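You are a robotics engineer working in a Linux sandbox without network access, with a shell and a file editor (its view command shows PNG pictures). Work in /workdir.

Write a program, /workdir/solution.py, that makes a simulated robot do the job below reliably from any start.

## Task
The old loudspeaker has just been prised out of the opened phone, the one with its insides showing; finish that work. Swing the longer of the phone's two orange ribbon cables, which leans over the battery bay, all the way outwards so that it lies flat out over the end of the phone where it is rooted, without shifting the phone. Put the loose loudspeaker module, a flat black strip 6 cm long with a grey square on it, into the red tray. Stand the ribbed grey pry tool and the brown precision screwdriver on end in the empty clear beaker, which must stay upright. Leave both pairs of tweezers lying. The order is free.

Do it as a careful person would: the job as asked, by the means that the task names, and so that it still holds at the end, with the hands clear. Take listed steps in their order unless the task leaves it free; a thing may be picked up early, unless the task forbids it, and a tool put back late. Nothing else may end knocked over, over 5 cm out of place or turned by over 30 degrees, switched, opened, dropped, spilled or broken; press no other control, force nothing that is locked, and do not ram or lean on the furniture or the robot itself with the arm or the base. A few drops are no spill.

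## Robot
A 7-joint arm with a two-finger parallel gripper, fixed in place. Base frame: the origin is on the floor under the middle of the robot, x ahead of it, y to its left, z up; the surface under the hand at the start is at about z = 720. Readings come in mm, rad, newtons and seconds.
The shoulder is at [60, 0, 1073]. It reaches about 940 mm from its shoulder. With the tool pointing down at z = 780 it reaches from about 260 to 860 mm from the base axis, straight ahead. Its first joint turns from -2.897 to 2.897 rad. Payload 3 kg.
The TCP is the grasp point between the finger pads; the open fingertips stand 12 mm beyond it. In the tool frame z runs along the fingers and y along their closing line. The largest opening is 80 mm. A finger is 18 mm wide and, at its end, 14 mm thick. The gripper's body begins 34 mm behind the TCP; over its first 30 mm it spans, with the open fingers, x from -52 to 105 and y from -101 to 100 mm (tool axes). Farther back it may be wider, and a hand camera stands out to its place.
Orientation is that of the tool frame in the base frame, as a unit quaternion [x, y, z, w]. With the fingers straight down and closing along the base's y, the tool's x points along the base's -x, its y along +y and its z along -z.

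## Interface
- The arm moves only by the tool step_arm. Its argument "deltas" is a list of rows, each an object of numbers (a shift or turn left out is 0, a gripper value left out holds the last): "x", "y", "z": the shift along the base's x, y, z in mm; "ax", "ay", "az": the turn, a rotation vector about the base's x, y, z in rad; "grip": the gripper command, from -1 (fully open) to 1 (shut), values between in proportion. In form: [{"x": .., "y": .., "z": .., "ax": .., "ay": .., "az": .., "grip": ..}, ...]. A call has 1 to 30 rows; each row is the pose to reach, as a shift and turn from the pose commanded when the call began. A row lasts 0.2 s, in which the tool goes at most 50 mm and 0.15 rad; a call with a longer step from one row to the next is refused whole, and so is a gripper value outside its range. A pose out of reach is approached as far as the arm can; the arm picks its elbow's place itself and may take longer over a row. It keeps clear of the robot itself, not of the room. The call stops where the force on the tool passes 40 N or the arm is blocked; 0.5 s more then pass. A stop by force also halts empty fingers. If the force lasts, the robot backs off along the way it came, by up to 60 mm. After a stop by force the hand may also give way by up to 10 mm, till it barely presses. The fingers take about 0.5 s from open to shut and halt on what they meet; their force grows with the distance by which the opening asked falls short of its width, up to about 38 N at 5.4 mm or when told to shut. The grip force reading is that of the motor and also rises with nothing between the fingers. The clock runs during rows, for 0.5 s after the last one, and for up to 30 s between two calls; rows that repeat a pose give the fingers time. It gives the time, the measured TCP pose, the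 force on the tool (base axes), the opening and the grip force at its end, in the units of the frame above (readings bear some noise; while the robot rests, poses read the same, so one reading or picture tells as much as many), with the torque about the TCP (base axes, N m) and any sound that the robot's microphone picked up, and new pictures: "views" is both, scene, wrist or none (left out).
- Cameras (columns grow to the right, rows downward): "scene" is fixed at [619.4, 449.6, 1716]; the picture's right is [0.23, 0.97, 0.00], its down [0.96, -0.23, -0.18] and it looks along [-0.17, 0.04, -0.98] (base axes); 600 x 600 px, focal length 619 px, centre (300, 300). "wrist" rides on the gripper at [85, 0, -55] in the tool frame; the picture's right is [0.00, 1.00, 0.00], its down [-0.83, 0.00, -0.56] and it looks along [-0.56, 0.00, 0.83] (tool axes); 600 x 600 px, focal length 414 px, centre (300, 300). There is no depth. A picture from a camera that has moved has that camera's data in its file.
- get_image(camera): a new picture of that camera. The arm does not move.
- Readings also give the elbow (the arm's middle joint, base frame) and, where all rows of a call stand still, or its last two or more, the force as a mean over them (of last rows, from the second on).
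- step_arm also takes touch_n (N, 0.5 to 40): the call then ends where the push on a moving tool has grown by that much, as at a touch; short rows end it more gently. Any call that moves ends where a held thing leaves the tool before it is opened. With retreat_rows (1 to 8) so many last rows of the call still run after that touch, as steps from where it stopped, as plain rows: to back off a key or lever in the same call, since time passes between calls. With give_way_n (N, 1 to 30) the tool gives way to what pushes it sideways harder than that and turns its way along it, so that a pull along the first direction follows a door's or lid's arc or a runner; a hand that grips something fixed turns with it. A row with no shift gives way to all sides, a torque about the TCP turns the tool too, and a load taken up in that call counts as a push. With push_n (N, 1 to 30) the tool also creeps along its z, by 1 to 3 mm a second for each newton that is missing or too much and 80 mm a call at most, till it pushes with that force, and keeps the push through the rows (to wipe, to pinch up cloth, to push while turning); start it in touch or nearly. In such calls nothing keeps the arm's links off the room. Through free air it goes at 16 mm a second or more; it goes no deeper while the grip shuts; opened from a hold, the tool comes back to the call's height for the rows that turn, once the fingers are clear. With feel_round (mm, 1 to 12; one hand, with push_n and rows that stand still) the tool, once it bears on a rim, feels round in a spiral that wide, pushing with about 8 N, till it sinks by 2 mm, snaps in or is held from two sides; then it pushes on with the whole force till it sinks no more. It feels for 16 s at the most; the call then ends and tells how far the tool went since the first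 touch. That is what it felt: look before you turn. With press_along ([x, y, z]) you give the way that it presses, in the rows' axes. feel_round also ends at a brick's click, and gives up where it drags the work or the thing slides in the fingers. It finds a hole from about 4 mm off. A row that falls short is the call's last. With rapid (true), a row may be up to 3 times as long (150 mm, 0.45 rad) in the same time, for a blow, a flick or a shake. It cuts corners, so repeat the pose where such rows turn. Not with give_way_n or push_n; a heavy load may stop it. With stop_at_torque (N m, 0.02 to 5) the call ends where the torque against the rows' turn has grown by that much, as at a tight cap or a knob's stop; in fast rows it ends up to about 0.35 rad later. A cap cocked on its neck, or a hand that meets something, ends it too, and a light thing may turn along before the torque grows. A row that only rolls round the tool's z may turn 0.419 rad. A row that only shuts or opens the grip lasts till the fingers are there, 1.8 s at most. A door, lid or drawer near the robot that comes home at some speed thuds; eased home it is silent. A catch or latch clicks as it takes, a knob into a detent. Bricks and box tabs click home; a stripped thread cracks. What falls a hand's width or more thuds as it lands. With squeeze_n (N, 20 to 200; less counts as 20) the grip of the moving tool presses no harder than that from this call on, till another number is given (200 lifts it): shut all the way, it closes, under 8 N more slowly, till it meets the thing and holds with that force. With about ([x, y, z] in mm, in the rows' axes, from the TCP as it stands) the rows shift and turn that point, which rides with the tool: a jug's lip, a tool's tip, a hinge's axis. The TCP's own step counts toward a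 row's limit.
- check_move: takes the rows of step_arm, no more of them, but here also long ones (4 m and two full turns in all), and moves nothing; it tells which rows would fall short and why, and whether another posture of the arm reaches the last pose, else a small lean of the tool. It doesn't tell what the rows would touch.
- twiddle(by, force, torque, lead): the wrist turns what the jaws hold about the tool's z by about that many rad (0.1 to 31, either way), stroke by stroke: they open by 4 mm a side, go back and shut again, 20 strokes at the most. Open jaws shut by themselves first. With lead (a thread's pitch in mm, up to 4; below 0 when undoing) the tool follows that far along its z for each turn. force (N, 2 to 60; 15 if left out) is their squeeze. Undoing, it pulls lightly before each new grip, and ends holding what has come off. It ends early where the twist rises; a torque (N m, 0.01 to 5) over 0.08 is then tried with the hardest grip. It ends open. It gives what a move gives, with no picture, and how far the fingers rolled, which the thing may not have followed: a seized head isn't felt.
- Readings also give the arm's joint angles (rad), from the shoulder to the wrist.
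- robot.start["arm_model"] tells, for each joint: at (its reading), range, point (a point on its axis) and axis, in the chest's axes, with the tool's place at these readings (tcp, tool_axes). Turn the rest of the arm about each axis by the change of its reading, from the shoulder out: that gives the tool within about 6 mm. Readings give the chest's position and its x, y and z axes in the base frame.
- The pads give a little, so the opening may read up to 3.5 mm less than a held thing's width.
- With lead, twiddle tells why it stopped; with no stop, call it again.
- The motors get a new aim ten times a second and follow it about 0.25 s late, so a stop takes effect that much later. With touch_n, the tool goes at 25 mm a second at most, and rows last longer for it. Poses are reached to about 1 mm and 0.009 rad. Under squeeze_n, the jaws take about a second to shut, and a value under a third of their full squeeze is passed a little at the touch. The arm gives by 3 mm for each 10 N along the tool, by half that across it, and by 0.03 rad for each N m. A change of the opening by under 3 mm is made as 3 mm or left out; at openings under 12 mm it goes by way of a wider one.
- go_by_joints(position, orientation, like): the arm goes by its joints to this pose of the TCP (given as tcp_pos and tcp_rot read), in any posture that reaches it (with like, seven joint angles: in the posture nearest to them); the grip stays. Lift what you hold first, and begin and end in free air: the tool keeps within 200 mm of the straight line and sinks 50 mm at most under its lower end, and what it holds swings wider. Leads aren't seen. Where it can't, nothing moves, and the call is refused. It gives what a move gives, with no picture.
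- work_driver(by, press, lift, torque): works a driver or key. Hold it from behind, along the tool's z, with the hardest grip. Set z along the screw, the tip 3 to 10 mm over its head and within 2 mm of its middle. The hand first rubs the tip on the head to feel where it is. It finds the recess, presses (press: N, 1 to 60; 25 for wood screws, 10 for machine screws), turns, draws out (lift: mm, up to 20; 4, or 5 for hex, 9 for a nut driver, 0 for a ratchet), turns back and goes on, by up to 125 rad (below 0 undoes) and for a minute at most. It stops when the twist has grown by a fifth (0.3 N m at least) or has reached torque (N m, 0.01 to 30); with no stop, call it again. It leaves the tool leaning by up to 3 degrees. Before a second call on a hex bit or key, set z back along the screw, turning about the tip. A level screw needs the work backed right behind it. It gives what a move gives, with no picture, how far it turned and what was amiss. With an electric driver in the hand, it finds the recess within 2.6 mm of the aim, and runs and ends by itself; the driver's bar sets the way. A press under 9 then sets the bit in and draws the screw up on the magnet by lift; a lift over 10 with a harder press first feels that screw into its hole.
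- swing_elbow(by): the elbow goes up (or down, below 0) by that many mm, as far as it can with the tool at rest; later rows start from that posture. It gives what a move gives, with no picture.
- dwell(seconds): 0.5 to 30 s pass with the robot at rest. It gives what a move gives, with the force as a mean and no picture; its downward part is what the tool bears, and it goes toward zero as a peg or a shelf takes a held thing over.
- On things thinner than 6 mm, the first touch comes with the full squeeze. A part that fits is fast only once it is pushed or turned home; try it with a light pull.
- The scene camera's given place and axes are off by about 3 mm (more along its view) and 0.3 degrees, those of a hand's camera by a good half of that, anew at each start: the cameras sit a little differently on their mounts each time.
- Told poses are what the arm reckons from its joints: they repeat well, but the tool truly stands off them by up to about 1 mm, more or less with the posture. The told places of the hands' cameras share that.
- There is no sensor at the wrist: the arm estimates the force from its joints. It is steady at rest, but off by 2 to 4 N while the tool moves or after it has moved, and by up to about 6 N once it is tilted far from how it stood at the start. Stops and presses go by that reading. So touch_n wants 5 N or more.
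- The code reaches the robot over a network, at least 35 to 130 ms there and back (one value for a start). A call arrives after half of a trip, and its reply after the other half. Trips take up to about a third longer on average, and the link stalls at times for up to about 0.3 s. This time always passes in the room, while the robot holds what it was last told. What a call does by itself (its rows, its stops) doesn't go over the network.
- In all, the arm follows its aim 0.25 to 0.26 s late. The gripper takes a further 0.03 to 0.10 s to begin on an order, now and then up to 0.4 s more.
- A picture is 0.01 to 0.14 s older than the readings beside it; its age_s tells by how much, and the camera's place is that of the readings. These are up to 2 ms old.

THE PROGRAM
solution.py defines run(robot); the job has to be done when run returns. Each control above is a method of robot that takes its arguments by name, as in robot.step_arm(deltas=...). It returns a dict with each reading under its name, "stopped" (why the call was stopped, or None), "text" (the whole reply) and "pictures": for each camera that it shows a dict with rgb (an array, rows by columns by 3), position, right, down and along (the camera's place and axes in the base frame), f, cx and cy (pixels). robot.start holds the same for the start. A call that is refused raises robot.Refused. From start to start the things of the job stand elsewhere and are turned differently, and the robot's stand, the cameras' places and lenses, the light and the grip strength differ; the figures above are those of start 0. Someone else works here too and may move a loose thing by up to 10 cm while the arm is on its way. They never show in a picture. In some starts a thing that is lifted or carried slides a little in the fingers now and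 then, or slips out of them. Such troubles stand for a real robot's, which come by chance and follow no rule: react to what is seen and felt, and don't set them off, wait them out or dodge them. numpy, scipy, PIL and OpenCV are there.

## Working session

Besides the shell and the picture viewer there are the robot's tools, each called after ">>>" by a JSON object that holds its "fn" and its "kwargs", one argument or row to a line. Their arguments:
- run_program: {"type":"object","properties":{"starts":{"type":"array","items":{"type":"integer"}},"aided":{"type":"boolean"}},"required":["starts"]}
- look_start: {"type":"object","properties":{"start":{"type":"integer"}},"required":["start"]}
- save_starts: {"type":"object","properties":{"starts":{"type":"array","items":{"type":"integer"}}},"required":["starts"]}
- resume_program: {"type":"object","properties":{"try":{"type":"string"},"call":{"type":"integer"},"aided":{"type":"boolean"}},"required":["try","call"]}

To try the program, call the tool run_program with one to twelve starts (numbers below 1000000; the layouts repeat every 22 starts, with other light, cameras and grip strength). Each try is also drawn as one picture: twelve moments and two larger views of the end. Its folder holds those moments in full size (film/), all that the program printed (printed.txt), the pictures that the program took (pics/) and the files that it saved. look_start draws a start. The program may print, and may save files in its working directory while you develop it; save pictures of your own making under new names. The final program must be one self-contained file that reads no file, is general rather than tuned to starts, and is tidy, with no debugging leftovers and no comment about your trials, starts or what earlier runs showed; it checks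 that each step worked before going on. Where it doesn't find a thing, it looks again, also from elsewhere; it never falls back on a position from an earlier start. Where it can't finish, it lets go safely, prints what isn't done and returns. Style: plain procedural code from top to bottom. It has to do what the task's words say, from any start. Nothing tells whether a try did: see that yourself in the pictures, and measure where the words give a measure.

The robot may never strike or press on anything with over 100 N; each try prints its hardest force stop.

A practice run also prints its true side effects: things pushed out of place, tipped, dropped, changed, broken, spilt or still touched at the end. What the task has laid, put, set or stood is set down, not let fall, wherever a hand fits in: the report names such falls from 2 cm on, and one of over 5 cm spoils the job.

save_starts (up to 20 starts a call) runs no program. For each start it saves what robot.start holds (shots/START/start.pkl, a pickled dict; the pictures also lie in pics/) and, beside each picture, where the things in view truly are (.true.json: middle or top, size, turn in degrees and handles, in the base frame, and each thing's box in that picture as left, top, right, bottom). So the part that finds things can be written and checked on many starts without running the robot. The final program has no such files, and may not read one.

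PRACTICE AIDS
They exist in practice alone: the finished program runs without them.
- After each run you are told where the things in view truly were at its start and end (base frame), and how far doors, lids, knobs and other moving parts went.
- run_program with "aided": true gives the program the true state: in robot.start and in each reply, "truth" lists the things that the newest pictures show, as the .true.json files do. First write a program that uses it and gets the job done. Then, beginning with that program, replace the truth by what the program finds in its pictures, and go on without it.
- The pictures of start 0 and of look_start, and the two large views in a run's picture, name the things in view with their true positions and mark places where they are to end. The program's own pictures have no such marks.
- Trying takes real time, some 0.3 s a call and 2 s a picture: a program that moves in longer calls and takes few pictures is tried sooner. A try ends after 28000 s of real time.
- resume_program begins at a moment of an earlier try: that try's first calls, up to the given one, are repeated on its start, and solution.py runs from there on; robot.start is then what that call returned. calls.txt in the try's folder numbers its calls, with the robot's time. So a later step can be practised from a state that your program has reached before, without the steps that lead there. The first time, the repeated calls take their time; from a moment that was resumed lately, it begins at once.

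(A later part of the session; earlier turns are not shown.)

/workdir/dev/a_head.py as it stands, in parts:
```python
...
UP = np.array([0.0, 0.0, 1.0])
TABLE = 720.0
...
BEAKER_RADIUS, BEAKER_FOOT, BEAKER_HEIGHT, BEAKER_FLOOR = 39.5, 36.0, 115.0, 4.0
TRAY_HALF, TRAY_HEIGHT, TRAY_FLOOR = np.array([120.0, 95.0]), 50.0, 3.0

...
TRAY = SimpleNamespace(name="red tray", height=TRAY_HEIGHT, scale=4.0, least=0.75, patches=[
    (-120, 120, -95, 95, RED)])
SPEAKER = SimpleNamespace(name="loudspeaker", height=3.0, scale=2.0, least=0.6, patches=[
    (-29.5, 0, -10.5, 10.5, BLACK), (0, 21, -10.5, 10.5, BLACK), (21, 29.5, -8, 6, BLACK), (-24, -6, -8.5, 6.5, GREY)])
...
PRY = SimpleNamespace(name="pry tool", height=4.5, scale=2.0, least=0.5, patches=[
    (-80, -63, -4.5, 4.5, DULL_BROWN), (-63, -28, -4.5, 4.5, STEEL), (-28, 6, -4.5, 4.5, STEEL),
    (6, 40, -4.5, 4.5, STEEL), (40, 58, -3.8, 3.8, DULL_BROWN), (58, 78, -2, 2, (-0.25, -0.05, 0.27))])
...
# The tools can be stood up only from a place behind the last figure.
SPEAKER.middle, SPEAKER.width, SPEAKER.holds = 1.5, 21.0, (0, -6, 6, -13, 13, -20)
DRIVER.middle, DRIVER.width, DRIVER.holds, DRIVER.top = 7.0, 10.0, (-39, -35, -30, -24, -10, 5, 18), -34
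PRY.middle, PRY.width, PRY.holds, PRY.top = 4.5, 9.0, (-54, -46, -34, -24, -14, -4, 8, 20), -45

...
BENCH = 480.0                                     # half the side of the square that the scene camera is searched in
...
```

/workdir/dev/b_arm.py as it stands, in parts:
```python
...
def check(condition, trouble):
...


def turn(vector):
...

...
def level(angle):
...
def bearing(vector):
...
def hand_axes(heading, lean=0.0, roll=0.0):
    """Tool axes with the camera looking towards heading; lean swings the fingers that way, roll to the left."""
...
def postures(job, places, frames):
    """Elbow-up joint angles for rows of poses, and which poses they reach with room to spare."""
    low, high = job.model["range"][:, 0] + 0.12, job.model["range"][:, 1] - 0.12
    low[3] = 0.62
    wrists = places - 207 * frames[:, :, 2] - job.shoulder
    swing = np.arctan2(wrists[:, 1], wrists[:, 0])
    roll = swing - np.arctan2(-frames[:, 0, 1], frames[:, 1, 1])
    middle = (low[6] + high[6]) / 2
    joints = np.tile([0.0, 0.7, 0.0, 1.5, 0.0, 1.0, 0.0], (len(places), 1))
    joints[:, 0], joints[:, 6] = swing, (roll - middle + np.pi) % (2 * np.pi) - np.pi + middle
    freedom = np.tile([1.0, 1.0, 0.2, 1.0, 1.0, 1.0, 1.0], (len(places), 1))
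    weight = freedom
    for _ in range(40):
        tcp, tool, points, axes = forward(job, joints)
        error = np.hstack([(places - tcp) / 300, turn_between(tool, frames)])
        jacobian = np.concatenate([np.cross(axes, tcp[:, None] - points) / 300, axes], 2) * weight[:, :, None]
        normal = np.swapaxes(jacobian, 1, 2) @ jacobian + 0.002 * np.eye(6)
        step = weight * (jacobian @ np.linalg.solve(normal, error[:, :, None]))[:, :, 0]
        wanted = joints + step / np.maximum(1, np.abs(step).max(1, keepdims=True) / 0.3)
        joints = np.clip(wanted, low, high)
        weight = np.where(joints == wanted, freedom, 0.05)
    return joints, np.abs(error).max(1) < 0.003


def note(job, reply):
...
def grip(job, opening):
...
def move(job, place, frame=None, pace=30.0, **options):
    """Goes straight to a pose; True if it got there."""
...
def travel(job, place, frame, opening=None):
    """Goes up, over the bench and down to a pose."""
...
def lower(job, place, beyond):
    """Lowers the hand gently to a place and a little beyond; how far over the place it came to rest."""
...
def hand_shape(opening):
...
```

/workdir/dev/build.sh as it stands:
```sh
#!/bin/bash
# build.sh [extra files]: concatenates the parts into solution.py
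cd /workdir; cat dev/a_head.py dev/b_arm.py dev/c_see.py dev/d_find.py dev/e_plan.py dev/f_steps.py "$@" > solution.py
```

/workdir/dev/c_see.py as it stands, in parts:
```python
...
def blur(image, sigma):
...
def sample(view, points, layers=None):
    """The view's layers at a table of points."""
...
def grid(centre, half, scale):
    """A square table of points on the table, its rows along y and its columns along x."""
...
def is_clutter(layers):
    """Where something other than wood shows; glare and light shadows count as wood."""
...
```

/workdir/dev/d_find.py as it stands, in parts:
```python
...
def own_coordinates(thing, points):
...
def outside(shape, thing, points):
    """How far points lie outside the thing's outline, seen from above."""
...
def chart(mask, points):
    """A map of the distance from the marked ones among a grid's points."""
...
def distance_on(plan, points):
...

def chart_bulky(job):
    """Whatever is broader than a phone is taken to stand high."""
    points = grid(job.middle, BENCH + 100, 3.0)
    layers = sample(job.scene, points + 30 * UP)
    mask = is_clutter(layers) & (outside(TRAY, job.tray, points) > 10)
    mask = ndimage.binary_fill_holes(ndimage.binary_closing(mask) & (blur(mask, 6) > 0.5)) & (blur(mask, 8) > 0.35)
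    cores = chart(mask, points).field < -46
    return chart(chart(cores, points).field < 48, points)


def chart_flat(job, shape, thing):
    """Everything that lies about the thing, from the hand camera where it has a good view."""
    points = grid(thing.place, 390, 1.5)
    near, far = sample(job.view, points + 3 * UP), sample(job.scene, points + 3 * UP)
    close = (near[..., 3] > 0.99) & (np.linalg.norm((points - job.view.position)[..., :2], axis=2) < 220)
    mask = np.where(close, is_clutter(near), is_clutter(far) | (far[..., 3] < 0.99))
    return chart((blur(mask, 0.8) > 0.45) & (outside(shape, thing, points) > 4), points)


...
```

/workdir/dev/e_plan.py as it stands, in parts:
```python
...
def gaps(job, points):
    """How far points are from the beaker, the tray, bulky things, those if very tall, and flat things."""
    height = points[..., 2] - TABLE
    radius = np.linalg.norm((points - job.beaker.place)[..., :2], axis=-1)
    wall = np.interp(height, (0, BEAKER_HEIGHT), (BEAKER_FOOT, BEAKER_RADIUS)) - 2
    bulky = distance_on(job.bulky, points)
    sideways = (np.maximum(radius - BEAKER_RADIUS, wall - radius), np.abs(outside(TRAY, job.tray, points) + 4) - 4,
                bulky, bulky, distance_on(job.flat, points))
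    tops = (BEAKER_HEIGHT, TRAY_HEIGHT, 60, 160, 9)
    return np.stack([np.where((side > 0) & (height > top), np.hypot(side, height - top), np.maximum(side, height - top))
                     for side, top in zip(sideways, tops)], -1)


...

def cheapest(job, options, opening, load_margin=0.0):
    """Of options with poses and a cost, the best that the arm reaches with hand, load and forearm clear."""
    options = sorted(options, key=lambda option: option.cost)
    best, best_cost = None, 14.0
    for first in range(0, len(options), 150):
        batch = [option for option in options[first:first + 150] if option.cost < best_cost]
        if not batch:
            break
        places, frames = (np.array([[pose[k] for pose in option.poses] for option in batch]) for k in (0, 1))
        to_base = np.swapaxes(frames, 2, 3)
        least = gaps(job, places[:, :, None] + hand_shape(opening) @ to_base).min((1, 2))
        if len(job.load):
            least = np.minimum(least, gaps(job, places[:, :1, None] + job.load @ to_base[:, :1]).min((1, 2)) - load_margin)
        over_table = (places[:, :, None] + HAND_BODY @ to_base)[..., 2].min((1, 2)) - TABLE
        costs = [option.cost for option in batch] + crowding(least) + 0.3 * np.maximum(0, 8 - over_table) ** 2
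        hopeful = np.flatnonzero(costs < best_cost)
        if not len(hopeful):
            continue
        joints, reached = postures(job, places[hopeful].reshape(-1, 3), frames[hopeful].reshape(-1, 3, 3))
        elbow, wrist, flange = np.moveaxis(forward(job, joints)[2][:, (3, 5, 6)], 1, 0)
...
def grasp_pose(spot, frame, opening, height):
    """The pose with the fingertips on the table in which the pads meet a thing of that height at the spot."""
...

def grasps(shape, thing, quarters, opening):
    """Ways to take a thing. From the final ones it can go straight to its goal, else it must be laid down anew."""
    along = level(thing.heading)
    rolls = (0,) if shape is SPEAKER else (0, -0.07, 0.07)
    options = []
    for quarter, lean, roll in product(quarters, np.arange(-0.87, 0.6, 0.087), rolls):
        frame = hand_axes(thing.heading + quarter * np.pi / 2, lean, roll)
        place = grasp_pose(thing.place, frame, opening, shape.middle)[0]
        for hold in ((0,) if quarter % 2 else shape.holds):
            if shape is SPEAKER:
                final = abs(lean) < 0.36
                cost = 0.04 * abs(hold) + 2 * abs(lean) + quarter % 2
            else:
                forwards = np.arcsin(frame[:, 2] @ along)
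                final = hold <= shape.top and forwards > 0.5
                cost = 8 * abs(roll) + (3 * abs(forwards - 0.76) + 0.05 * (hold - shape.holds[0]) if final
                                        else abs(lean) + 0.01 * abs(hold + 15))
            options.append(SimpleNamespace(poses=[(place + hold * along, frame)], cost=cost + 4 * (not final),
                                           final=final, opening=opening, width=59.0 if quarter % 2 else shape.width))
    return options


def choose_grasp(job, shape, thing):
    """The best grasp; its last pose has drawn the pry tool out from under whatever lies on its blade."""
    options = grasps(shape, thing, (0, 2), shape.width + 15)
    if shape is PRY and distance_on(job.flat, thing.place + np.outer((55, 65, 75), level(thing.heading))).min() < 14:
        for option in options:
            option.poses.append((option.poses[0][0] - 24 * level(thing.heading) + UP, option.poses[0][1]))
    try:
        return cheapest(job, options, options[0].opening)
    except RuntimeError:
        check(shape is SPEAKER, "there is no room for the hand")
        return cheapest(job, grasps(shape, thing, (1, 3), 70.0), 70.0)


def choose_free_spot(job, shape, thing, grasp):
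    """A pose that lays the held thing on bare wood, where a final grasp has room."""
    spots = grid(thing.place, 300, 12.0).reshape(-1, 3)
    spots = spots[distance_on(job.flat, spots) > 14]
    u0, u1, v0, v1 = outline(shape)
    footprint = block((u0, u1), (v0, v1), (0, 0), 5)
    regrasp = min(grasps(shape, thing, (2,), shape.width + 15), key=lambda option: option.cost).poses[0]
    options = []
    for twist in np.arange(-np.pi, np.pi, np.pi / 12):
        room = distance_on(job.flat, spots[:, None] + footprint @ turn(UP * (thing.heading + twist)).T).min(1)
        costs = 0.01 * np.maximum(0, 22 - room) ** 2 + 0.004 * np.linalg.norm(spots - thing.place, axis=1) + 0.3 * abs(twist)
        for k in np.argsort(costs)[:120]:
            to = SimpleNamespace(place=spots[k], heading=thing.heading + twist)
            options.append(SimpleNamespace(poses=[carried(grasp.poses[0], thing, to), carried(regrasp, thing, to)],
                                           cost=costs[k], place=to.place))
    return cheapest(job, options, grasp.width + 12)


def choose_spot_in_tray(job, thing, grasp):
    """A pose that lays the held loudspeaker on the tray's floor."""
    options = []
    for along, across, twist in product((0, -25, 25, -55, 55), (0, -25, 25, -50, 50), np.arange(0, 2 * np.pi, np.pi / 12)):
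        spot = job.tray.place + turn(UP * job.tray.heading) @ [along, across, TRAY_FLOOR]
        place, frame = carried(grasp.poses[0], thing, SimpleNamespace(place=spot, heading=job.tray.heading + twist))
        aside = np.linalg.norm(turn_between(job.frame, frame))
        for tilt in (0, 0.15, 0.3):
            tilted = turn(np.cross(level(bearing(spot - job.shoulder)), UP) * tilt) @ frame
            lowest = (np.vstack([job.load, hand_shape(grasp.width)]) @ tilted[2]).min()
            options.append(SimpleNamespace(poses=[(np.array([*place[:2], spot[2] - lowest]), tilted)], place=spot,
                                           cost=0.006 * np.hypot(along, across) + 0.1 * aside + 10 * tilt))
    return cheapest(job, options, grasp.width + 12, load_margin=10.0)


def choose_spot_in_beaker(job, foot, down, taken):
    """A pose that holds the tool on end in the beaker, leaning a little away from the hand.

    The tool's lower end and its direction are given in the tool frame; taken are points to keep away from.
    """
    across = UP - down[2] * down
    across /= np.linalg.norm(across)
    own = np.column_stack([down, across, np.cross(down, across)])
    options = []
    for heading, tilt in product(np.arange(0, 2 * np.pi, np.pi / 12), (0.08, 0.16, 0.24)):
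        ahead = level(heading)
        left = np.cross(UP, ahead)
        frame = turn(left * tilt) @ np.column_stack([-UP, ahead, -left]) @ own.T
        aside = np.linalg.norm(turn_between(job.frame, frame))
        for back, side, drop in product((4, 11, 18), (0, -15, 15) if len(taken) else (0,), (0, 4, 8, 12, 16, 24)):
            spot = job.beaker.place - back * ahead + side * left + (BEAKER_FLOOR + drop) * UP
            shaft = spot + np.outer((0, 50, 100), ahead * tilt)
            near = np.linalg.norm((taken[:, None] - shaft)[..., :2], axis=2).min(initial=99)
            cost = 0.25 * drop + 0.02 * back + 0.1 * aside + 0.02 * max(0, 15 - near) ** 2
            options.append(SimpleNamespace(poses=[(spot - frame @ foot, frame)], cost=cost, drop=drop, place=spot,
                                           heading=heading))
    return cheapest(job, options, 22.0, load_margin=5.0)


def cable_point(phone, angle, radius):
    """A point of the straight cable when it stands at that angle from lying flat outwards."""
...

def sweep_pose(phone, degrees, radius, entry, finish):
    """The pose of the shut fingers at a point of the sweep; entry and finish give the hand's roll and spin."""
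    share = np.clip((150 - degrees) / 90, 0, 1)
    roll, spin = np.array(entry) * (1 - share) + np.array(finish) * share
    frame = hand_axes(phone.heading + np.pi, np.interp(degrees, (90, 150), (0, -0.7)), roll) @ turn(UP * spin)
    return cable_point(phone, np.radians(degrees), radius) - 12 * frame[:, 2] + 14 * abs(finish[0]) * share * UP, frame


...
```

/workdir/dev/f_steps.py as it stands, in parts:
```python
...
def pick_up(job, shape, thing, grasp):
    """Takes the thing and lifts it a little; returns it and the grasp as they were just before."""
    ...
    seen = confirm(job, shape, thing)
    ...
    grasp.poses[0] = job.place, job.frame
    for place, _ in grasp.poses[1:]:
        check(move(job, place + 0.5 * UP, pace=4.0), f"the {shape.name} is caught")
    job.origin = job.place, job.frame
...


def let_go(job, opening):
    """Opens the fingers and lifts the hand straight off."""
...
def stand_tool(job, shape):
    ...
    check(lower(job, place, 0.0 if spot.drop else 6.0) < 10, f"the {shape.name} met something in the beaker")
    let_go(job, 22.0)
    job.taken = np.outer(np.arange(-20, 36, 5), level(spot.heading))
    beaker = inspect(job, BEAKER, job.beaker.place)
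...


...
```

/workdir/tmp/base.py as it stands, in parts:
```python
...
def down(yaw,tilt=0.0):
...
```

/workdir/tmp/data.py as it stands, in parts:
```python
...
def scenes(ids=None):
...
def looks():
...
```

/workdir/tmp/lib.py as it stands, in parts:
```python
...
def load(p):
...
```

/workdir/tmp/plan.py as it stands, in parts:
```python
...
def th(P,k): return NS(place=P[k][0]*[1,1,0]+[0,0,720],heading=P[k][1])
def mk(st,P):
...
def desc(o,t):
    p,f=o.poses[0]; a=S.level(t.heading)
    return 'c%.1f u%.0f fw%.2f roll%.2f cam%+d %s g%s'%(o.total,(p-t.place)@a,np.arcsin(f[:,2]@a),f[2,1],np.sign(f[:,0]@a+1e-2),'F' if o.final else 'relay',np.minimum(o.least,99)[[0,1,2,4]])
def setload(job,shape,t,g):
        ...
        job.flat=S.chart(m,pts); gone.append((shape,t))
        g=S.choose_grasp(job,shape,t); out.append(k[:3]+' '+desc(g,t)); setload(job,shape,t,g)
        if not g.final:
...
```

```bash
cd /workdir; python3 - <<'E'
p=open('dev/e_plan.py').read()
p=p.replace("def cheapest(job, options, opening, load_margin=0.0):","def cheapest(job, options, load_margin=0.0):")
p=p.replace("Of options with poses and a cost,","Of options with poses, an opening and a cost,")
p=p.replace("""        least = gaps(job, places[:, :, None] + hand_shape(opening) @ to_base).min((1, 2))
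""","""        hands = np.array([hand_shape(option.opening) for option in batch])
        least = gaps(job, places[:, :, None] + hands[:, None] @ to_base).min((1, 2))
""")
i=p.index("def grasps("); j=p.index("def choose_free_spot")
p=p[:i]+'''def speaker_grasps(thing):
    """Ways to take the loudspeaker by its edges; only a nearly upright hand fits into the tray."""
    options = []
    for quarter, skew, lean in product(range(4), (0, -0.12, 0.12, -0.25, 0.25), np.arange(-0.87, 0.6, 0.087)):
        if quarter % 2 and skew:
            continue
        width, holds = (59.0, (0,)) if quarter % 2 else (SPEAKER.width, SPEAKER.holds)
        opening = width + 14 + 25 * abs(skew)
        frame = hand_axes(thing.heading + quarter * np.pi / 2 + skew, lean)
        place = grasp_pose(thing.place, frame, opening, SPEAKER.middle)[0]
        final = abs(lean) < 0.36
        options += [SimpleNamespace(poses=[(place + hold * level(thing.heading), frame)], opening=opening, width=width,
                                    cost=0.03 * abs(hold) + 2 * abs(lean) + 4 * abs(skew) + quarter % 2 + 3 * (not final),
                                    final=final) for hold in holds]
    return options


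def tool_grasps(shape, thing, draw=0.0):
    """Ways to take a tool, then drawing it back; only a slanting hold near its top can stand it in the beaker."""
    along = level(thing.heading)
    options = []
    for side, lean, roll in product((0, np.pi), np.arange(-0.87, 0.6, 0.087), (0, -0.05, 0.05, -0.1, 0.1, -0.15, 0.15)):
        opening = shape.width + 15 - 50 * abs(roll)
        frame = hand_axes(thing.heading + side, lean, roll)
        place = grasp_pose(thing.place, frame, opening, shape.middle)[0]
        forwards = np.arcsin(frame[:, 2] @ along)
        bite = shape.middle - (opening / 2 + 14) * abs(roll)
        for hold in shape.holds:
            final = hold <= shape.top and forwards > 0.5 and bite > 4
            cost = 12 * abs(roll) + (3 * abs(forwards - 0.76) + 0.05 * (hold - shape.holds[0]) if final
                                     else 3 + abs(lean) + 0.01 * abs(hold + 15))
            poses = [(place + hold * along, frame)]
            if draw:
                poses.append((place + (hold - draw) * along + (1 + 15 * abs(roll)) * UP,
                              hand_axes(thing.heading + side, lean, 1.6 * roll)))
            options.append(SimpleNamespace(poses=poses, opening=opening, width=shape.width, cost=cost, final=final))
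    return options


def grasps(job, shape, thing):
    """Ways to take a thing; the pry tool is drawn out from under whatever lies on its blade."""
    if shape is SPEAKER:
        return speaker_grasps(thing)
    blade = thing.place + np.outer((55, 65, 75), level(thing.heading))
    return tool_grasps(shape, thing, 24.0 if shape is PRY and distance_on(job.flat, blade).min() < 14 else 0.0)


'''+p[j:]
p=p.replace('''min(grasps(shape, thing, (2,), shape.width + 15), key=lambda option: option.cost).poses[0]''','''min(grasps(job, shape, thing), key=lambda option: option.cost).poses[0]''')
p=p.replace('''cost=costs[k], place=to.place))
    return cheapest(job, options, grasp.width + 12)''','''opening=grasp.width + 14, cost=costs[k], place=to.place))
    return cheapest(job, options)''')
p=p.replace('''place=spot,
                                           cost=0.006 * np.hypot(along, across) + 0.1 * aside + 10 * tilt))
    return cheapest(job, options, grasp.width + 12, load_margin=10.0)''','''place=spot,
                                           opening=grasp.width + 12,
                                           cost=0.006 * np.hypot(along, across) + 0.1 * aside + 10 * tilt))
    return cheapest(job, options, load_margin=10.0)''')
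p=p.replace('''heading=heading))
    return cheapest(job, options, 22.0, load_margin=5.0)''','''opening=20.0, heading=heading))
    return cheapest(job, options, load_margin=5.0)''').replace("cost = 0.25 * drop","cost = 0.4 * drop")
i=p.index("def sweep_pose(")
p=p[:i]+'''def sweep_pose(phone, degrees, radius, lean, roll, spin, last_spin):
    """The pose of the shut fingers at a point of the sweep. They start out slanting and end upright."""
    share = np.clip((150 - degrees) / 75, 0, 1)
    frame = (hand_axes(phone.heading + np.pi, -lean * (1 - share), roll * (1 - share))
             @ turn(UP * (spin + (last_spin - spin) * share)))
    return cable_point(phone, np.radians(degrees), radius) - 12 * frame[:, 2], frame


def choose_sweep(job, phone):
    """Poses that slip the fingertips under the cable's free end, swing it over and smooth it down."""
    arc = [(165, 102), (162, 89)] + [(a, np.interp(a, (0, 30, 90, 160), (46, 55, 72, 76))) for a in range(160, 0, -6)]
    arc.append((1, 46))
    options = []
    for lean, roll, spin, extra in product((0.7, 0.58, 0.46, 0.34), (0, -0.2, 0.2, -0.4, 0.4), (0, -0.4, 0.4, -0.8, 0.8),
                                           (0, -0.5, 0.5, -1.0, 1.0)):
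        hand = lean, roll, spin, spin + extra
        options.append(SimpleNamespace(poses=[sweep_pose(phone, *arc[k], *hand) for k in (0, 2, 5, 9, 14, 22, -1)],
                                       cost=10 * (0.7 - lean) + 4 * abs(roll) + 2.5 * abs(spin) + 0.5 * abs(extra),
                                       opening=0.0, hand=hand))
    hand = cheapest(job, options).hand
    return [sweep_pose(phone, *station, *hand) for station in arc]
'''
open('dev/e_plan.py','w').write(p)
f=open('dev/f_steps.py').read()
f=f.replace("choose_grasp(job, shape, thing)","cheapest(job, grasps(job, shape, thing))")
f=f.replace('''    for place, _ in grasp.poses[1:]:
        check(move(job, place + 0.5 * UP, pace=4.0)''','''    for place, frame in grasp.poses[1:]:
        check(move(job, place, frame, pace=4.0)''').replace("let_go(job, 22.0)\n    job.taken","let_go(job, spot.opening)\n    job.taken")
open('dev/f_steps.py','w').write(f)
h=open('dev/a_head.py').read()
h=h.replace("(0, -6, 6, -13, 13, -20)","(0, -7, 7, -14, 14, -20, -24)").replace("(-54, -46, -34, -24, -14, -4, 8, 20)","(-54, -46, -34, -24, -14, -5, 3, 10, 20)")
open('dev/a_head.py','w').write(h)
b=open('dev/b_arm.py').read()
b=b.replace("low[3] = 0.62","low[3] = 0.56")
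open('dev/b_arm.py','w').write(b)
t=open('tmp/plan.py').read()
t=t.replace("S.choose_grasp(job,shape,t)","S.cheapest(job,S.grasps(job,shape,t))")
t=t.replace("'c%.1f u%.0f fw%.2f roll%.2f cam%+d %s g%s'%(o.total,","'c%.1f o%.0f u%.0f fw%.2f roll%.2f cam%+d %s g%s'%(o.total,o.opening,")
open('tmp/plan.py','w').write(t)
E
dev/build.sh
export OMP_NUM_THREADS=1 OPENBLAS_NUM_THREADS=1; (python3 tmp/plan.py "[0,5,3]" > tmp/o1 2>&1 &  python3 tmp/plan.py "[18,21,20]" > tmp/o2 2>&1; wait); cat tmp/o1 tmp/o2
```

```text
0 cable c0.5 [0.7, 0.0, 0.0, -1.0] g[52. 19. 66. 16.] | spe c1.3 o73 u0 fw0.00 roll-0.00 cam+1 F g[11. 16. 99. 32.] | tray c0.1 g9 | dri c3.2 o25 u-30 fw-0.00 roll-0.00 cam-1 relay g[27. 99. 99.  4.] |   spot c0.6 d[40. 99.] tw0.5 |   c0.1 o25 u-41 fw0.78 roll0.00 cam+1 F g[36. 53. 99.  3.] | in c6.2 drop12 tilt0.63 g7 | pry c3.1 o24 u-24 fw-0.00 roll0.00 cam-1 relay g[68. 99.  9.  6.] |   spot c1.6 d[-141.  123.] tw2.9 |   c0.1 o24 u-56 fw0.78 roll-0.00 cam+1 F g[78. 80. 46. 12.] | in c0.8 drop0 tilt0.71 g8 12s
5 cable c2.1 [0.7, -0.4, 0.0, -1.0] g[11. 19. 38. 19.] | spe c11.5 o38 u-26 fw0.78 roll-0.00 cam+1 relay g[ 8.  4. 80.  5.] |   spot c11.9 d[-118.  181.] tw0.0 |   c0.5 o35 u2 fw0.26 roll0.00 cam-1 F g[19. 10. 99.  2.] | tray c0.3 g9 | dri c3.2 o25 u-30 fw0.00 roll-0.00 cam+1 relay g[18. 99. 90.  3.] |   spot c1.9 d[  8. 301.] tw-0.3 |   c0.2 o25 u-41 fw0.70 roll0.00 cam+1 F g[99. 17. 16.  8.] | in c6.4 drop8 tilt0.63 g6 | pry c3.4 o24 u-26 fw0.26 roll0.00 cam-1 relay g[36. 99.  7.  3.] |   spot c2.7 d[ 14. 294.] tw-0.8 |   c0.2 o24 u-56 fw0.70 roll-0.00 cam+1 F g[99. 15. 12. 10.] | in c0.8 drop0 tilt0.79 g8 27s
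3 cable c2.0 [0.6, -0.2, 0.0, 0.0] g[60.  9. 57. 11.] | spe c0.7 o35 u-24 fw-0.00 roll0.00 cam-1 F g[11.  8. 72. 10.] | tray c0.2 g9 | dri c6.7 o20 u19 fw-0.43 roll0.10 cam+1 relay g[99. 99.  5. -3.] |   spot c1.6 d[-58.  96.] tw-3.1 |   c0.3 o25 u-37 fw0.78 roll0.00 cam+1 F g[99. 99.  9.  2.] | in c7.8 drop16 tilt0.55 g7 | pry c4.5 o19 u-23 fw-0.09 roll-0.10 cam-1 relay g[88. 99.  6.  6.] |   spot c1.7 d[-88.  95.] tw-3.1 |   c0.1 o24 u-56 fw0.78 roll0.00 cam+1 F g[99. 99.  9.  2.] | in c0.8 drop0 tilt0.71 g8 20s
18 cable c2.0 [0.6, -0.2, 0.0, 0.0] g[32. 10. 54. 16.] | spe c0.7 o35 u-24 fw-0.00 roll0.00 cam-1 F g[11.  8. 99. 25.] | tray c0.2 g9 | dri c3.8 o22 u-30 fw0.00 roll0.05 cam+1 relay g[21. 99. 93.  4.] |   spot c1.0 d[-88. 140.] tw-0.8 |   c0.1 o25 u-41 fw0.78 roll0.00 cam+1 F g[52.  8. 99. 11.] | in c6.2 drop12 tilt0.63 g7 | pry c4.6 o19 u-23 fw-0.17 roll0.10 cam+1 relay g[74. 99.  6.  5.] |   spot c6.8 d[-90. 107.] tw2.9 |   c0.5 o24 u-55 fw0.61 roll0.00 cam+1 F g[79. 99. 31.  2.] | in c0.9 drop0 tilt0.88 g8 18s
21 cable c2.8 [0.6, -0.4, 0.0, 0.0] g[72. 41. 41. 16.] | spe c0.7 o35 u2 fw0.35 roll0.00 cam-1 F g[18. 28. 72. 22.] | tray c0.3 g9 | dri c6.6 o18 u-24 fw-0.00 roll-0.15 cam-1 relay g[53. 99.  2.  2.] |   spot c0.8 d[-87. 128.] tw-0.8 |   c0.2 o25 u-41 fw0.78 roll0.00 cam+1 F g[16. 38. 99. 11.] | in c6.2 drop12 tilt0.63 g7 | pry c5.2 o16 u-17 fw-0.35 roll-0.15 cam-1 relay g[99. 99. 10.  6.] |   spot c6.2 d[  0. 304.] tw0.0 |   c0.5 o24 u-55 fw0.61 roll0.00 cam+1 F g[94. 44. 72.  3.] | in c0.9 drop0 tilt0.88 g8 16s
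20 cable c0.0 [0.7, 0.0, 0.0, 0.0] g[99. 99. 28. 18.] | spe c0.0 o35 u0 fw-0.00 roll0.00 cam-1 F g[99. 99. 66. 37.] | tray c1.7 g9 | dri c5.9 o25 u21 fw-0.43 roll-0.00 cam+1 relay g[99. 99.  7. -4.] |   spot c0.3 d[-85. 109.] tw0.0 |   c0.1 o25 u-41 fw0.78 roll-0.00 cam+1 F g[99. 97. 55. 14.] | in c6.2 drop12 tilt0.63 g7 | pry c3.2 o24 u-24 fw-0.00 roll0.00 cam-1 relay g[99. 99.  7.  6.] |   spot c0.5 d[ 34. 109.] tw0.3 |   c0.1 o24 u-56 fw0.78 roll0.00 cam+1 F g[99. 99. 12.  2.] | in c0.8 drop0 tilt0.71 g8 9s
```

```bash
cd /workdir; cat > tmp/maps.py <<'E'
import sys; sys.path.insert(0,'tmp'); sys.path.insert(0,'.')
from plan import *
ims=[]
for s,st,P in scenes(eval(sys.argv[1])):
    job=mk(st,P); t=th(P,'driver'); job.flat=S.chart_flat(job,S.DRIVER,t)
    pts=S.grid(t.place+[80,-80,0],380,1.2); im=S.sample(job.scene,pts,st['pictures']['scene']['rgb'][:,:,::-1].copy())
    for ch,col in ((job.flat,(255,0,0)),(job.bulky,(0,0,255))):
        m=(S.distance_on(ch,pts)<0).astype(np.uint8); cv2.drawContours(im,cv2.findContours(m,cv2.RETR_LIST,cv2.CHAIN_APPROX_NONE)[0],-1,col,1 if ch is job.flat else 2)
    m=(np.linalg.norm(pts-job.beaker.place,axis=2)<39.5).astype(np.uint8); cv2.drawContours(im,cv2.findContours(m,cv2.RETR_LIST,cv2.CHAIN_APPROX_NONE)[0],-1,(0,255,0),1)
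    ims.append(im.transpose(1,0,2))
n=len(ims)//2; cv2.imwrite('tmp/a.png',np.vstack([np.hstack(ims[:n]),np.hstack(ims[n:])]))
E
python3 tmp/maps.py "[3,20,5,8,1,19]"
```

```text
(no output)
```

View /workdir/tmp/a.png

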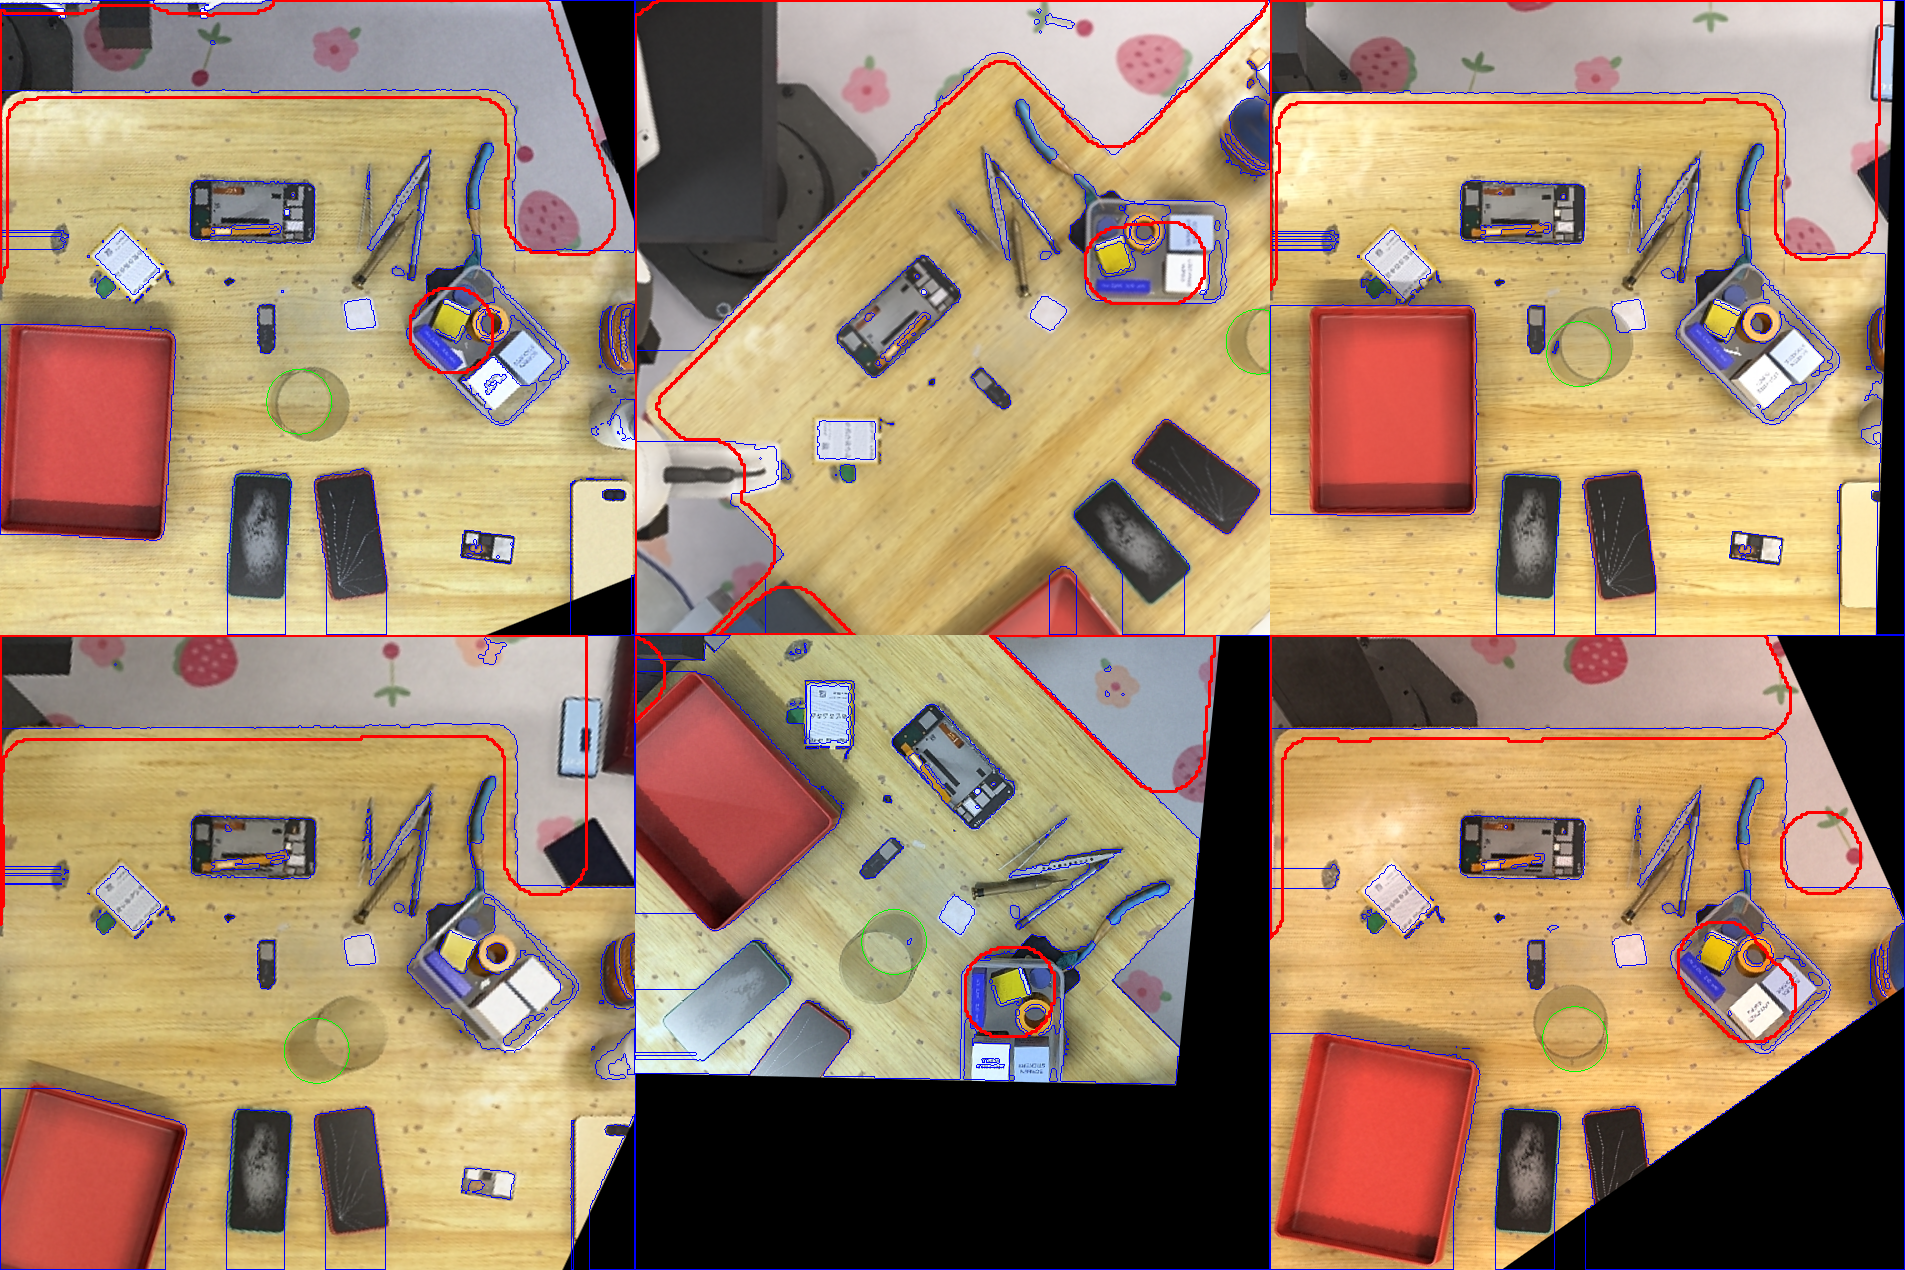

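```bash
cd /workdir; cat > tmp/box.py <<'E'
import sys; sys.path.insert(0,'tmp'); sys.path.insert(0,'.')
from plan import *
L=pickle.load(open('runs/006_start5/looks.pkl','rb'))
s,st,P=next(scenes([5])); t=th(P,'pry')
pics=[st['pictures']['scene']]+[l['pic'] for l in L if l['name'] in('pry','driver','beaker','beaker2')]
views=[NS(**{k:np.asarray(p[k],float) for k in ("position","right","down","along","f","cx","cy")}) for p in pics]
for v in views: print(S.own_coordinates(t,v.position))
rows=[]
for h in (35,45,55):
    u,w=np.meshgrid(np.arange(-220,0,0.6),np.arange(-140,60,0.6))
    pts=t.place+[0,0,h]+u[...,None]*S.level(t.heading)+w[...,None]*S.level(t.heading+np.pi/2)
    r=[]
    for v,p in zip(views,pics):
        im=S.sample(v,pts,p['rgb'][:,:,::-1].copy())
        for uu in range(-200,1,20):
            for ww in range(-140,60,20): cv2.circle(im,(int((uu+220)/.6),int((ww+140)/.6)),1,(0,0,255) if uu%100 or ww%100 else (255,0,0),-1)
        r.append(im)
    rows.append(np.hstack(r))
cv2.imwrite('tmp/a.png',np.vstack(rows))
E
python3 tmp/box.py
```

```text
[-304.  253. 1014.]
[-21.  22. 267.]
[ 23. -13. 266.]
[-159.  102.  308.]
[-193.  129.  308.]
```

View /workdir/tmp/a.png

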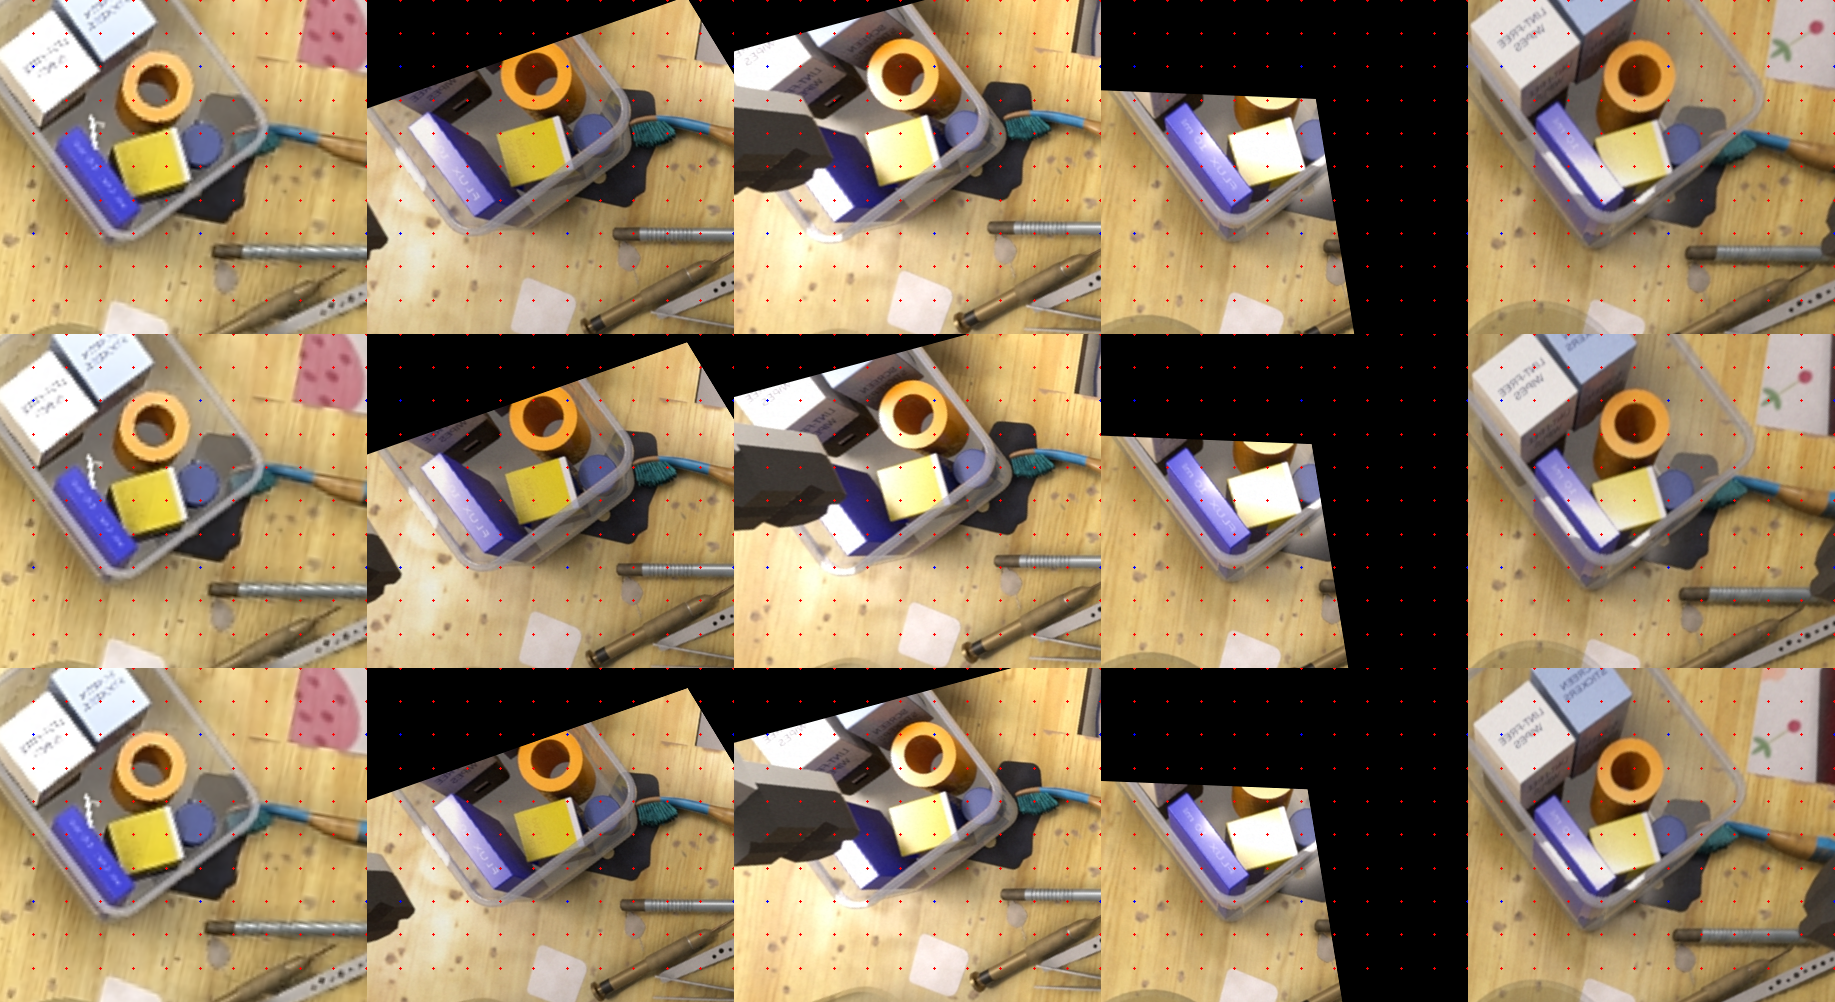

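```bash
cd /workdir; python3 - <<'E'
d=open('dev/d_find.py').read()
i=d.index("def chart_bulky"); j=d.index("def chart_flat")
d=d[:i]+'''def chart_bulky(job):
    """Whatever is broader than a phone is taken to stand high."""
    points = grid(job.middle, BENCH + 100, 2.5)

    def grown(mask, by):
        return chart(mask, points).field < by

    levels = []
    for height in (15, BULKY_HEIGHT):
        mask = is_clutter(sample(job.scene, points + height * UP)) & (outside(TRAY, job.tray, points) > 15)
        mask = grown(grown(blur(mask, 0.8) > 0.45, 15), -15)
        holes = ndimage.label(~mask)[0]
        levels.append(mask | (np.bincount(holes.ravel())[holes] < 800))
    mask = levels[0] & levels[1]
    return chart(grown(grown(mask, -25), 25) & grown(grown(mask, -44), 75), points)


'''+d[j:]
open('dev/d_find.py','w').write(d)
h=open('dev/a_head.py').read()
h=h.replace("TRAY_HALF, TRAY_HEIGHT, TRAY_FLOOR = np.array([120.0, 95.0]), 50.0, 3.0","TRAY_HEIGHT, TRAY_FLOOR = 50.0, 3.0\nBULKY_HEIGHT = 58.0")
open('dev/a_head.py','w').write(h)
p=open('dev/e_plan.py').read()
p=p.replace("TRAY_HEIGHT, 60, 160","TRAY_HEIGHT, BULKY_HEIGHT, 160")
open('dev/e_plan.py','w').write(p)
E
dev/build.sh
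cat > tmp/maps.py <<'E'
import sys; sys.path.insert(0,'tmp'); sys.path.insert(0,'.')
from plan import *
ims=[]
for s,st,P in scenes(eval(sys.argv[1])):
    job=mk(st,P); t=th(P,'pry')
    u,w=np.meshgrid(np.arange(-290,90,1.6),np.arange(-210,170,1.6))
    pts=t.place+u[...,None]*S.level(t.heading)+w[...,None]*S.level(t.heading+np.pi/2)
    im=S.sample(job.scene,pts+[0,0,58],st['pictures']['scene']['rgb'][:,:,::-1].copy())
    m=(S.distance_on(job.bulky,pts)<0).astype(np.uint8); cv2.drawContours(im,cv2.findContours(m,cv2.RETR_LIST,cv2.CHAIN_APPROX_NONE)[0],-1,(0,0,255),1)
    cv2.putText(im,str(s),(2,230),0,.6,(0,0,0),2)
    ims.append(im)
cv2.imwrite('tmp/a.png',np.vstack([np.hstack(ims[k:k+8]) for k in range(0,len(ims),8)]))
E
python3 tmp/maps.py "range(40)"
cat > dev/z_probe.py <<'E'

def T(r,n): return next((t for t in r['truth'] if t['name']==n),None)
def run(robot):
    model = {key: np.array(value, float) for key, value in robot.start["arm_model"].items()}
    chest = np.array(robot.start["chest position"], float)
    job = SimpleNamespace(robot=robot, model=model, chest=chest, shoulder=chest + model["point"][1], load=np.zeros((0, 3)), width=0.0)
    note(job, robot.start)
    np.set_printoptions(precision=1,suppress=True)
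    t=T(robot.start,'ribbed pry tool'); pry=SimpleNamespace(place=np.array(t['centre'])*[1,1,0]+TABLE*UP,heading=np.radians(t['yaw']))
    t=T(robot.start,'precision screwdriver'); a=np.radians(t['yaw']+180); dr=SimpleNamespace(place=np.array(t['centre'])*[1,1,0]+TABLE*UP-5*level(a),heading=a)
    rim=pry.place+turn(UP*pry.heading)@[-112,-20,0]
    f=hand_axes(dr.heading+np.pi if np.cos(dr.heading+np.pi-0.78-bearing(rim))>-0.3 else dr.heading)
    travel(job,rim+80*UP,f,0.0)
    print('rim',lower(job,rim+(62+12)*UP,14)+62,job.reply['stopped'],job.reply['ft_force'])
    h=bearing(-f[:,0]); sgn=np.sign(hand_axes(h,0,0.1)[:,2]@level(dr.heading-np.pi/2))
    for roll in (0.22,0.17):
        fr=hand_axes(h,0,sgn*roll); p=grasp_pose(dr.place-33*level(dr.heading),fr,18,7.3)[0]
        travel(job,p+50*UP,fr,18.0)
        print('roll',roll,'over',lower(job,p,4),job.reply['stopped'],job.reply['ft_force'],job.reply['wrist_torque'],job.opening)
        move(job,job.place+0.4*UP); z=job.place[2]; grip(job,0); print(' opening',job.opening,job.reply['grasp_force'])
        move(job,job.place+30*UP,pace=5); r=robot.get_image(camera='wrist'); print(' up',job.opening,T(r,'precision screwdriver'))
        lower(job,np.array([*job.place[:2],z]),2); let_go(job,18)
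        r=robot.get_image(camera='wrist'); print(' ',T(r,'precision screwdriver')['centre'],job.reply['clock'])
E
dev/build.sh dev/z_probe.py
```

```text
(no output)
```

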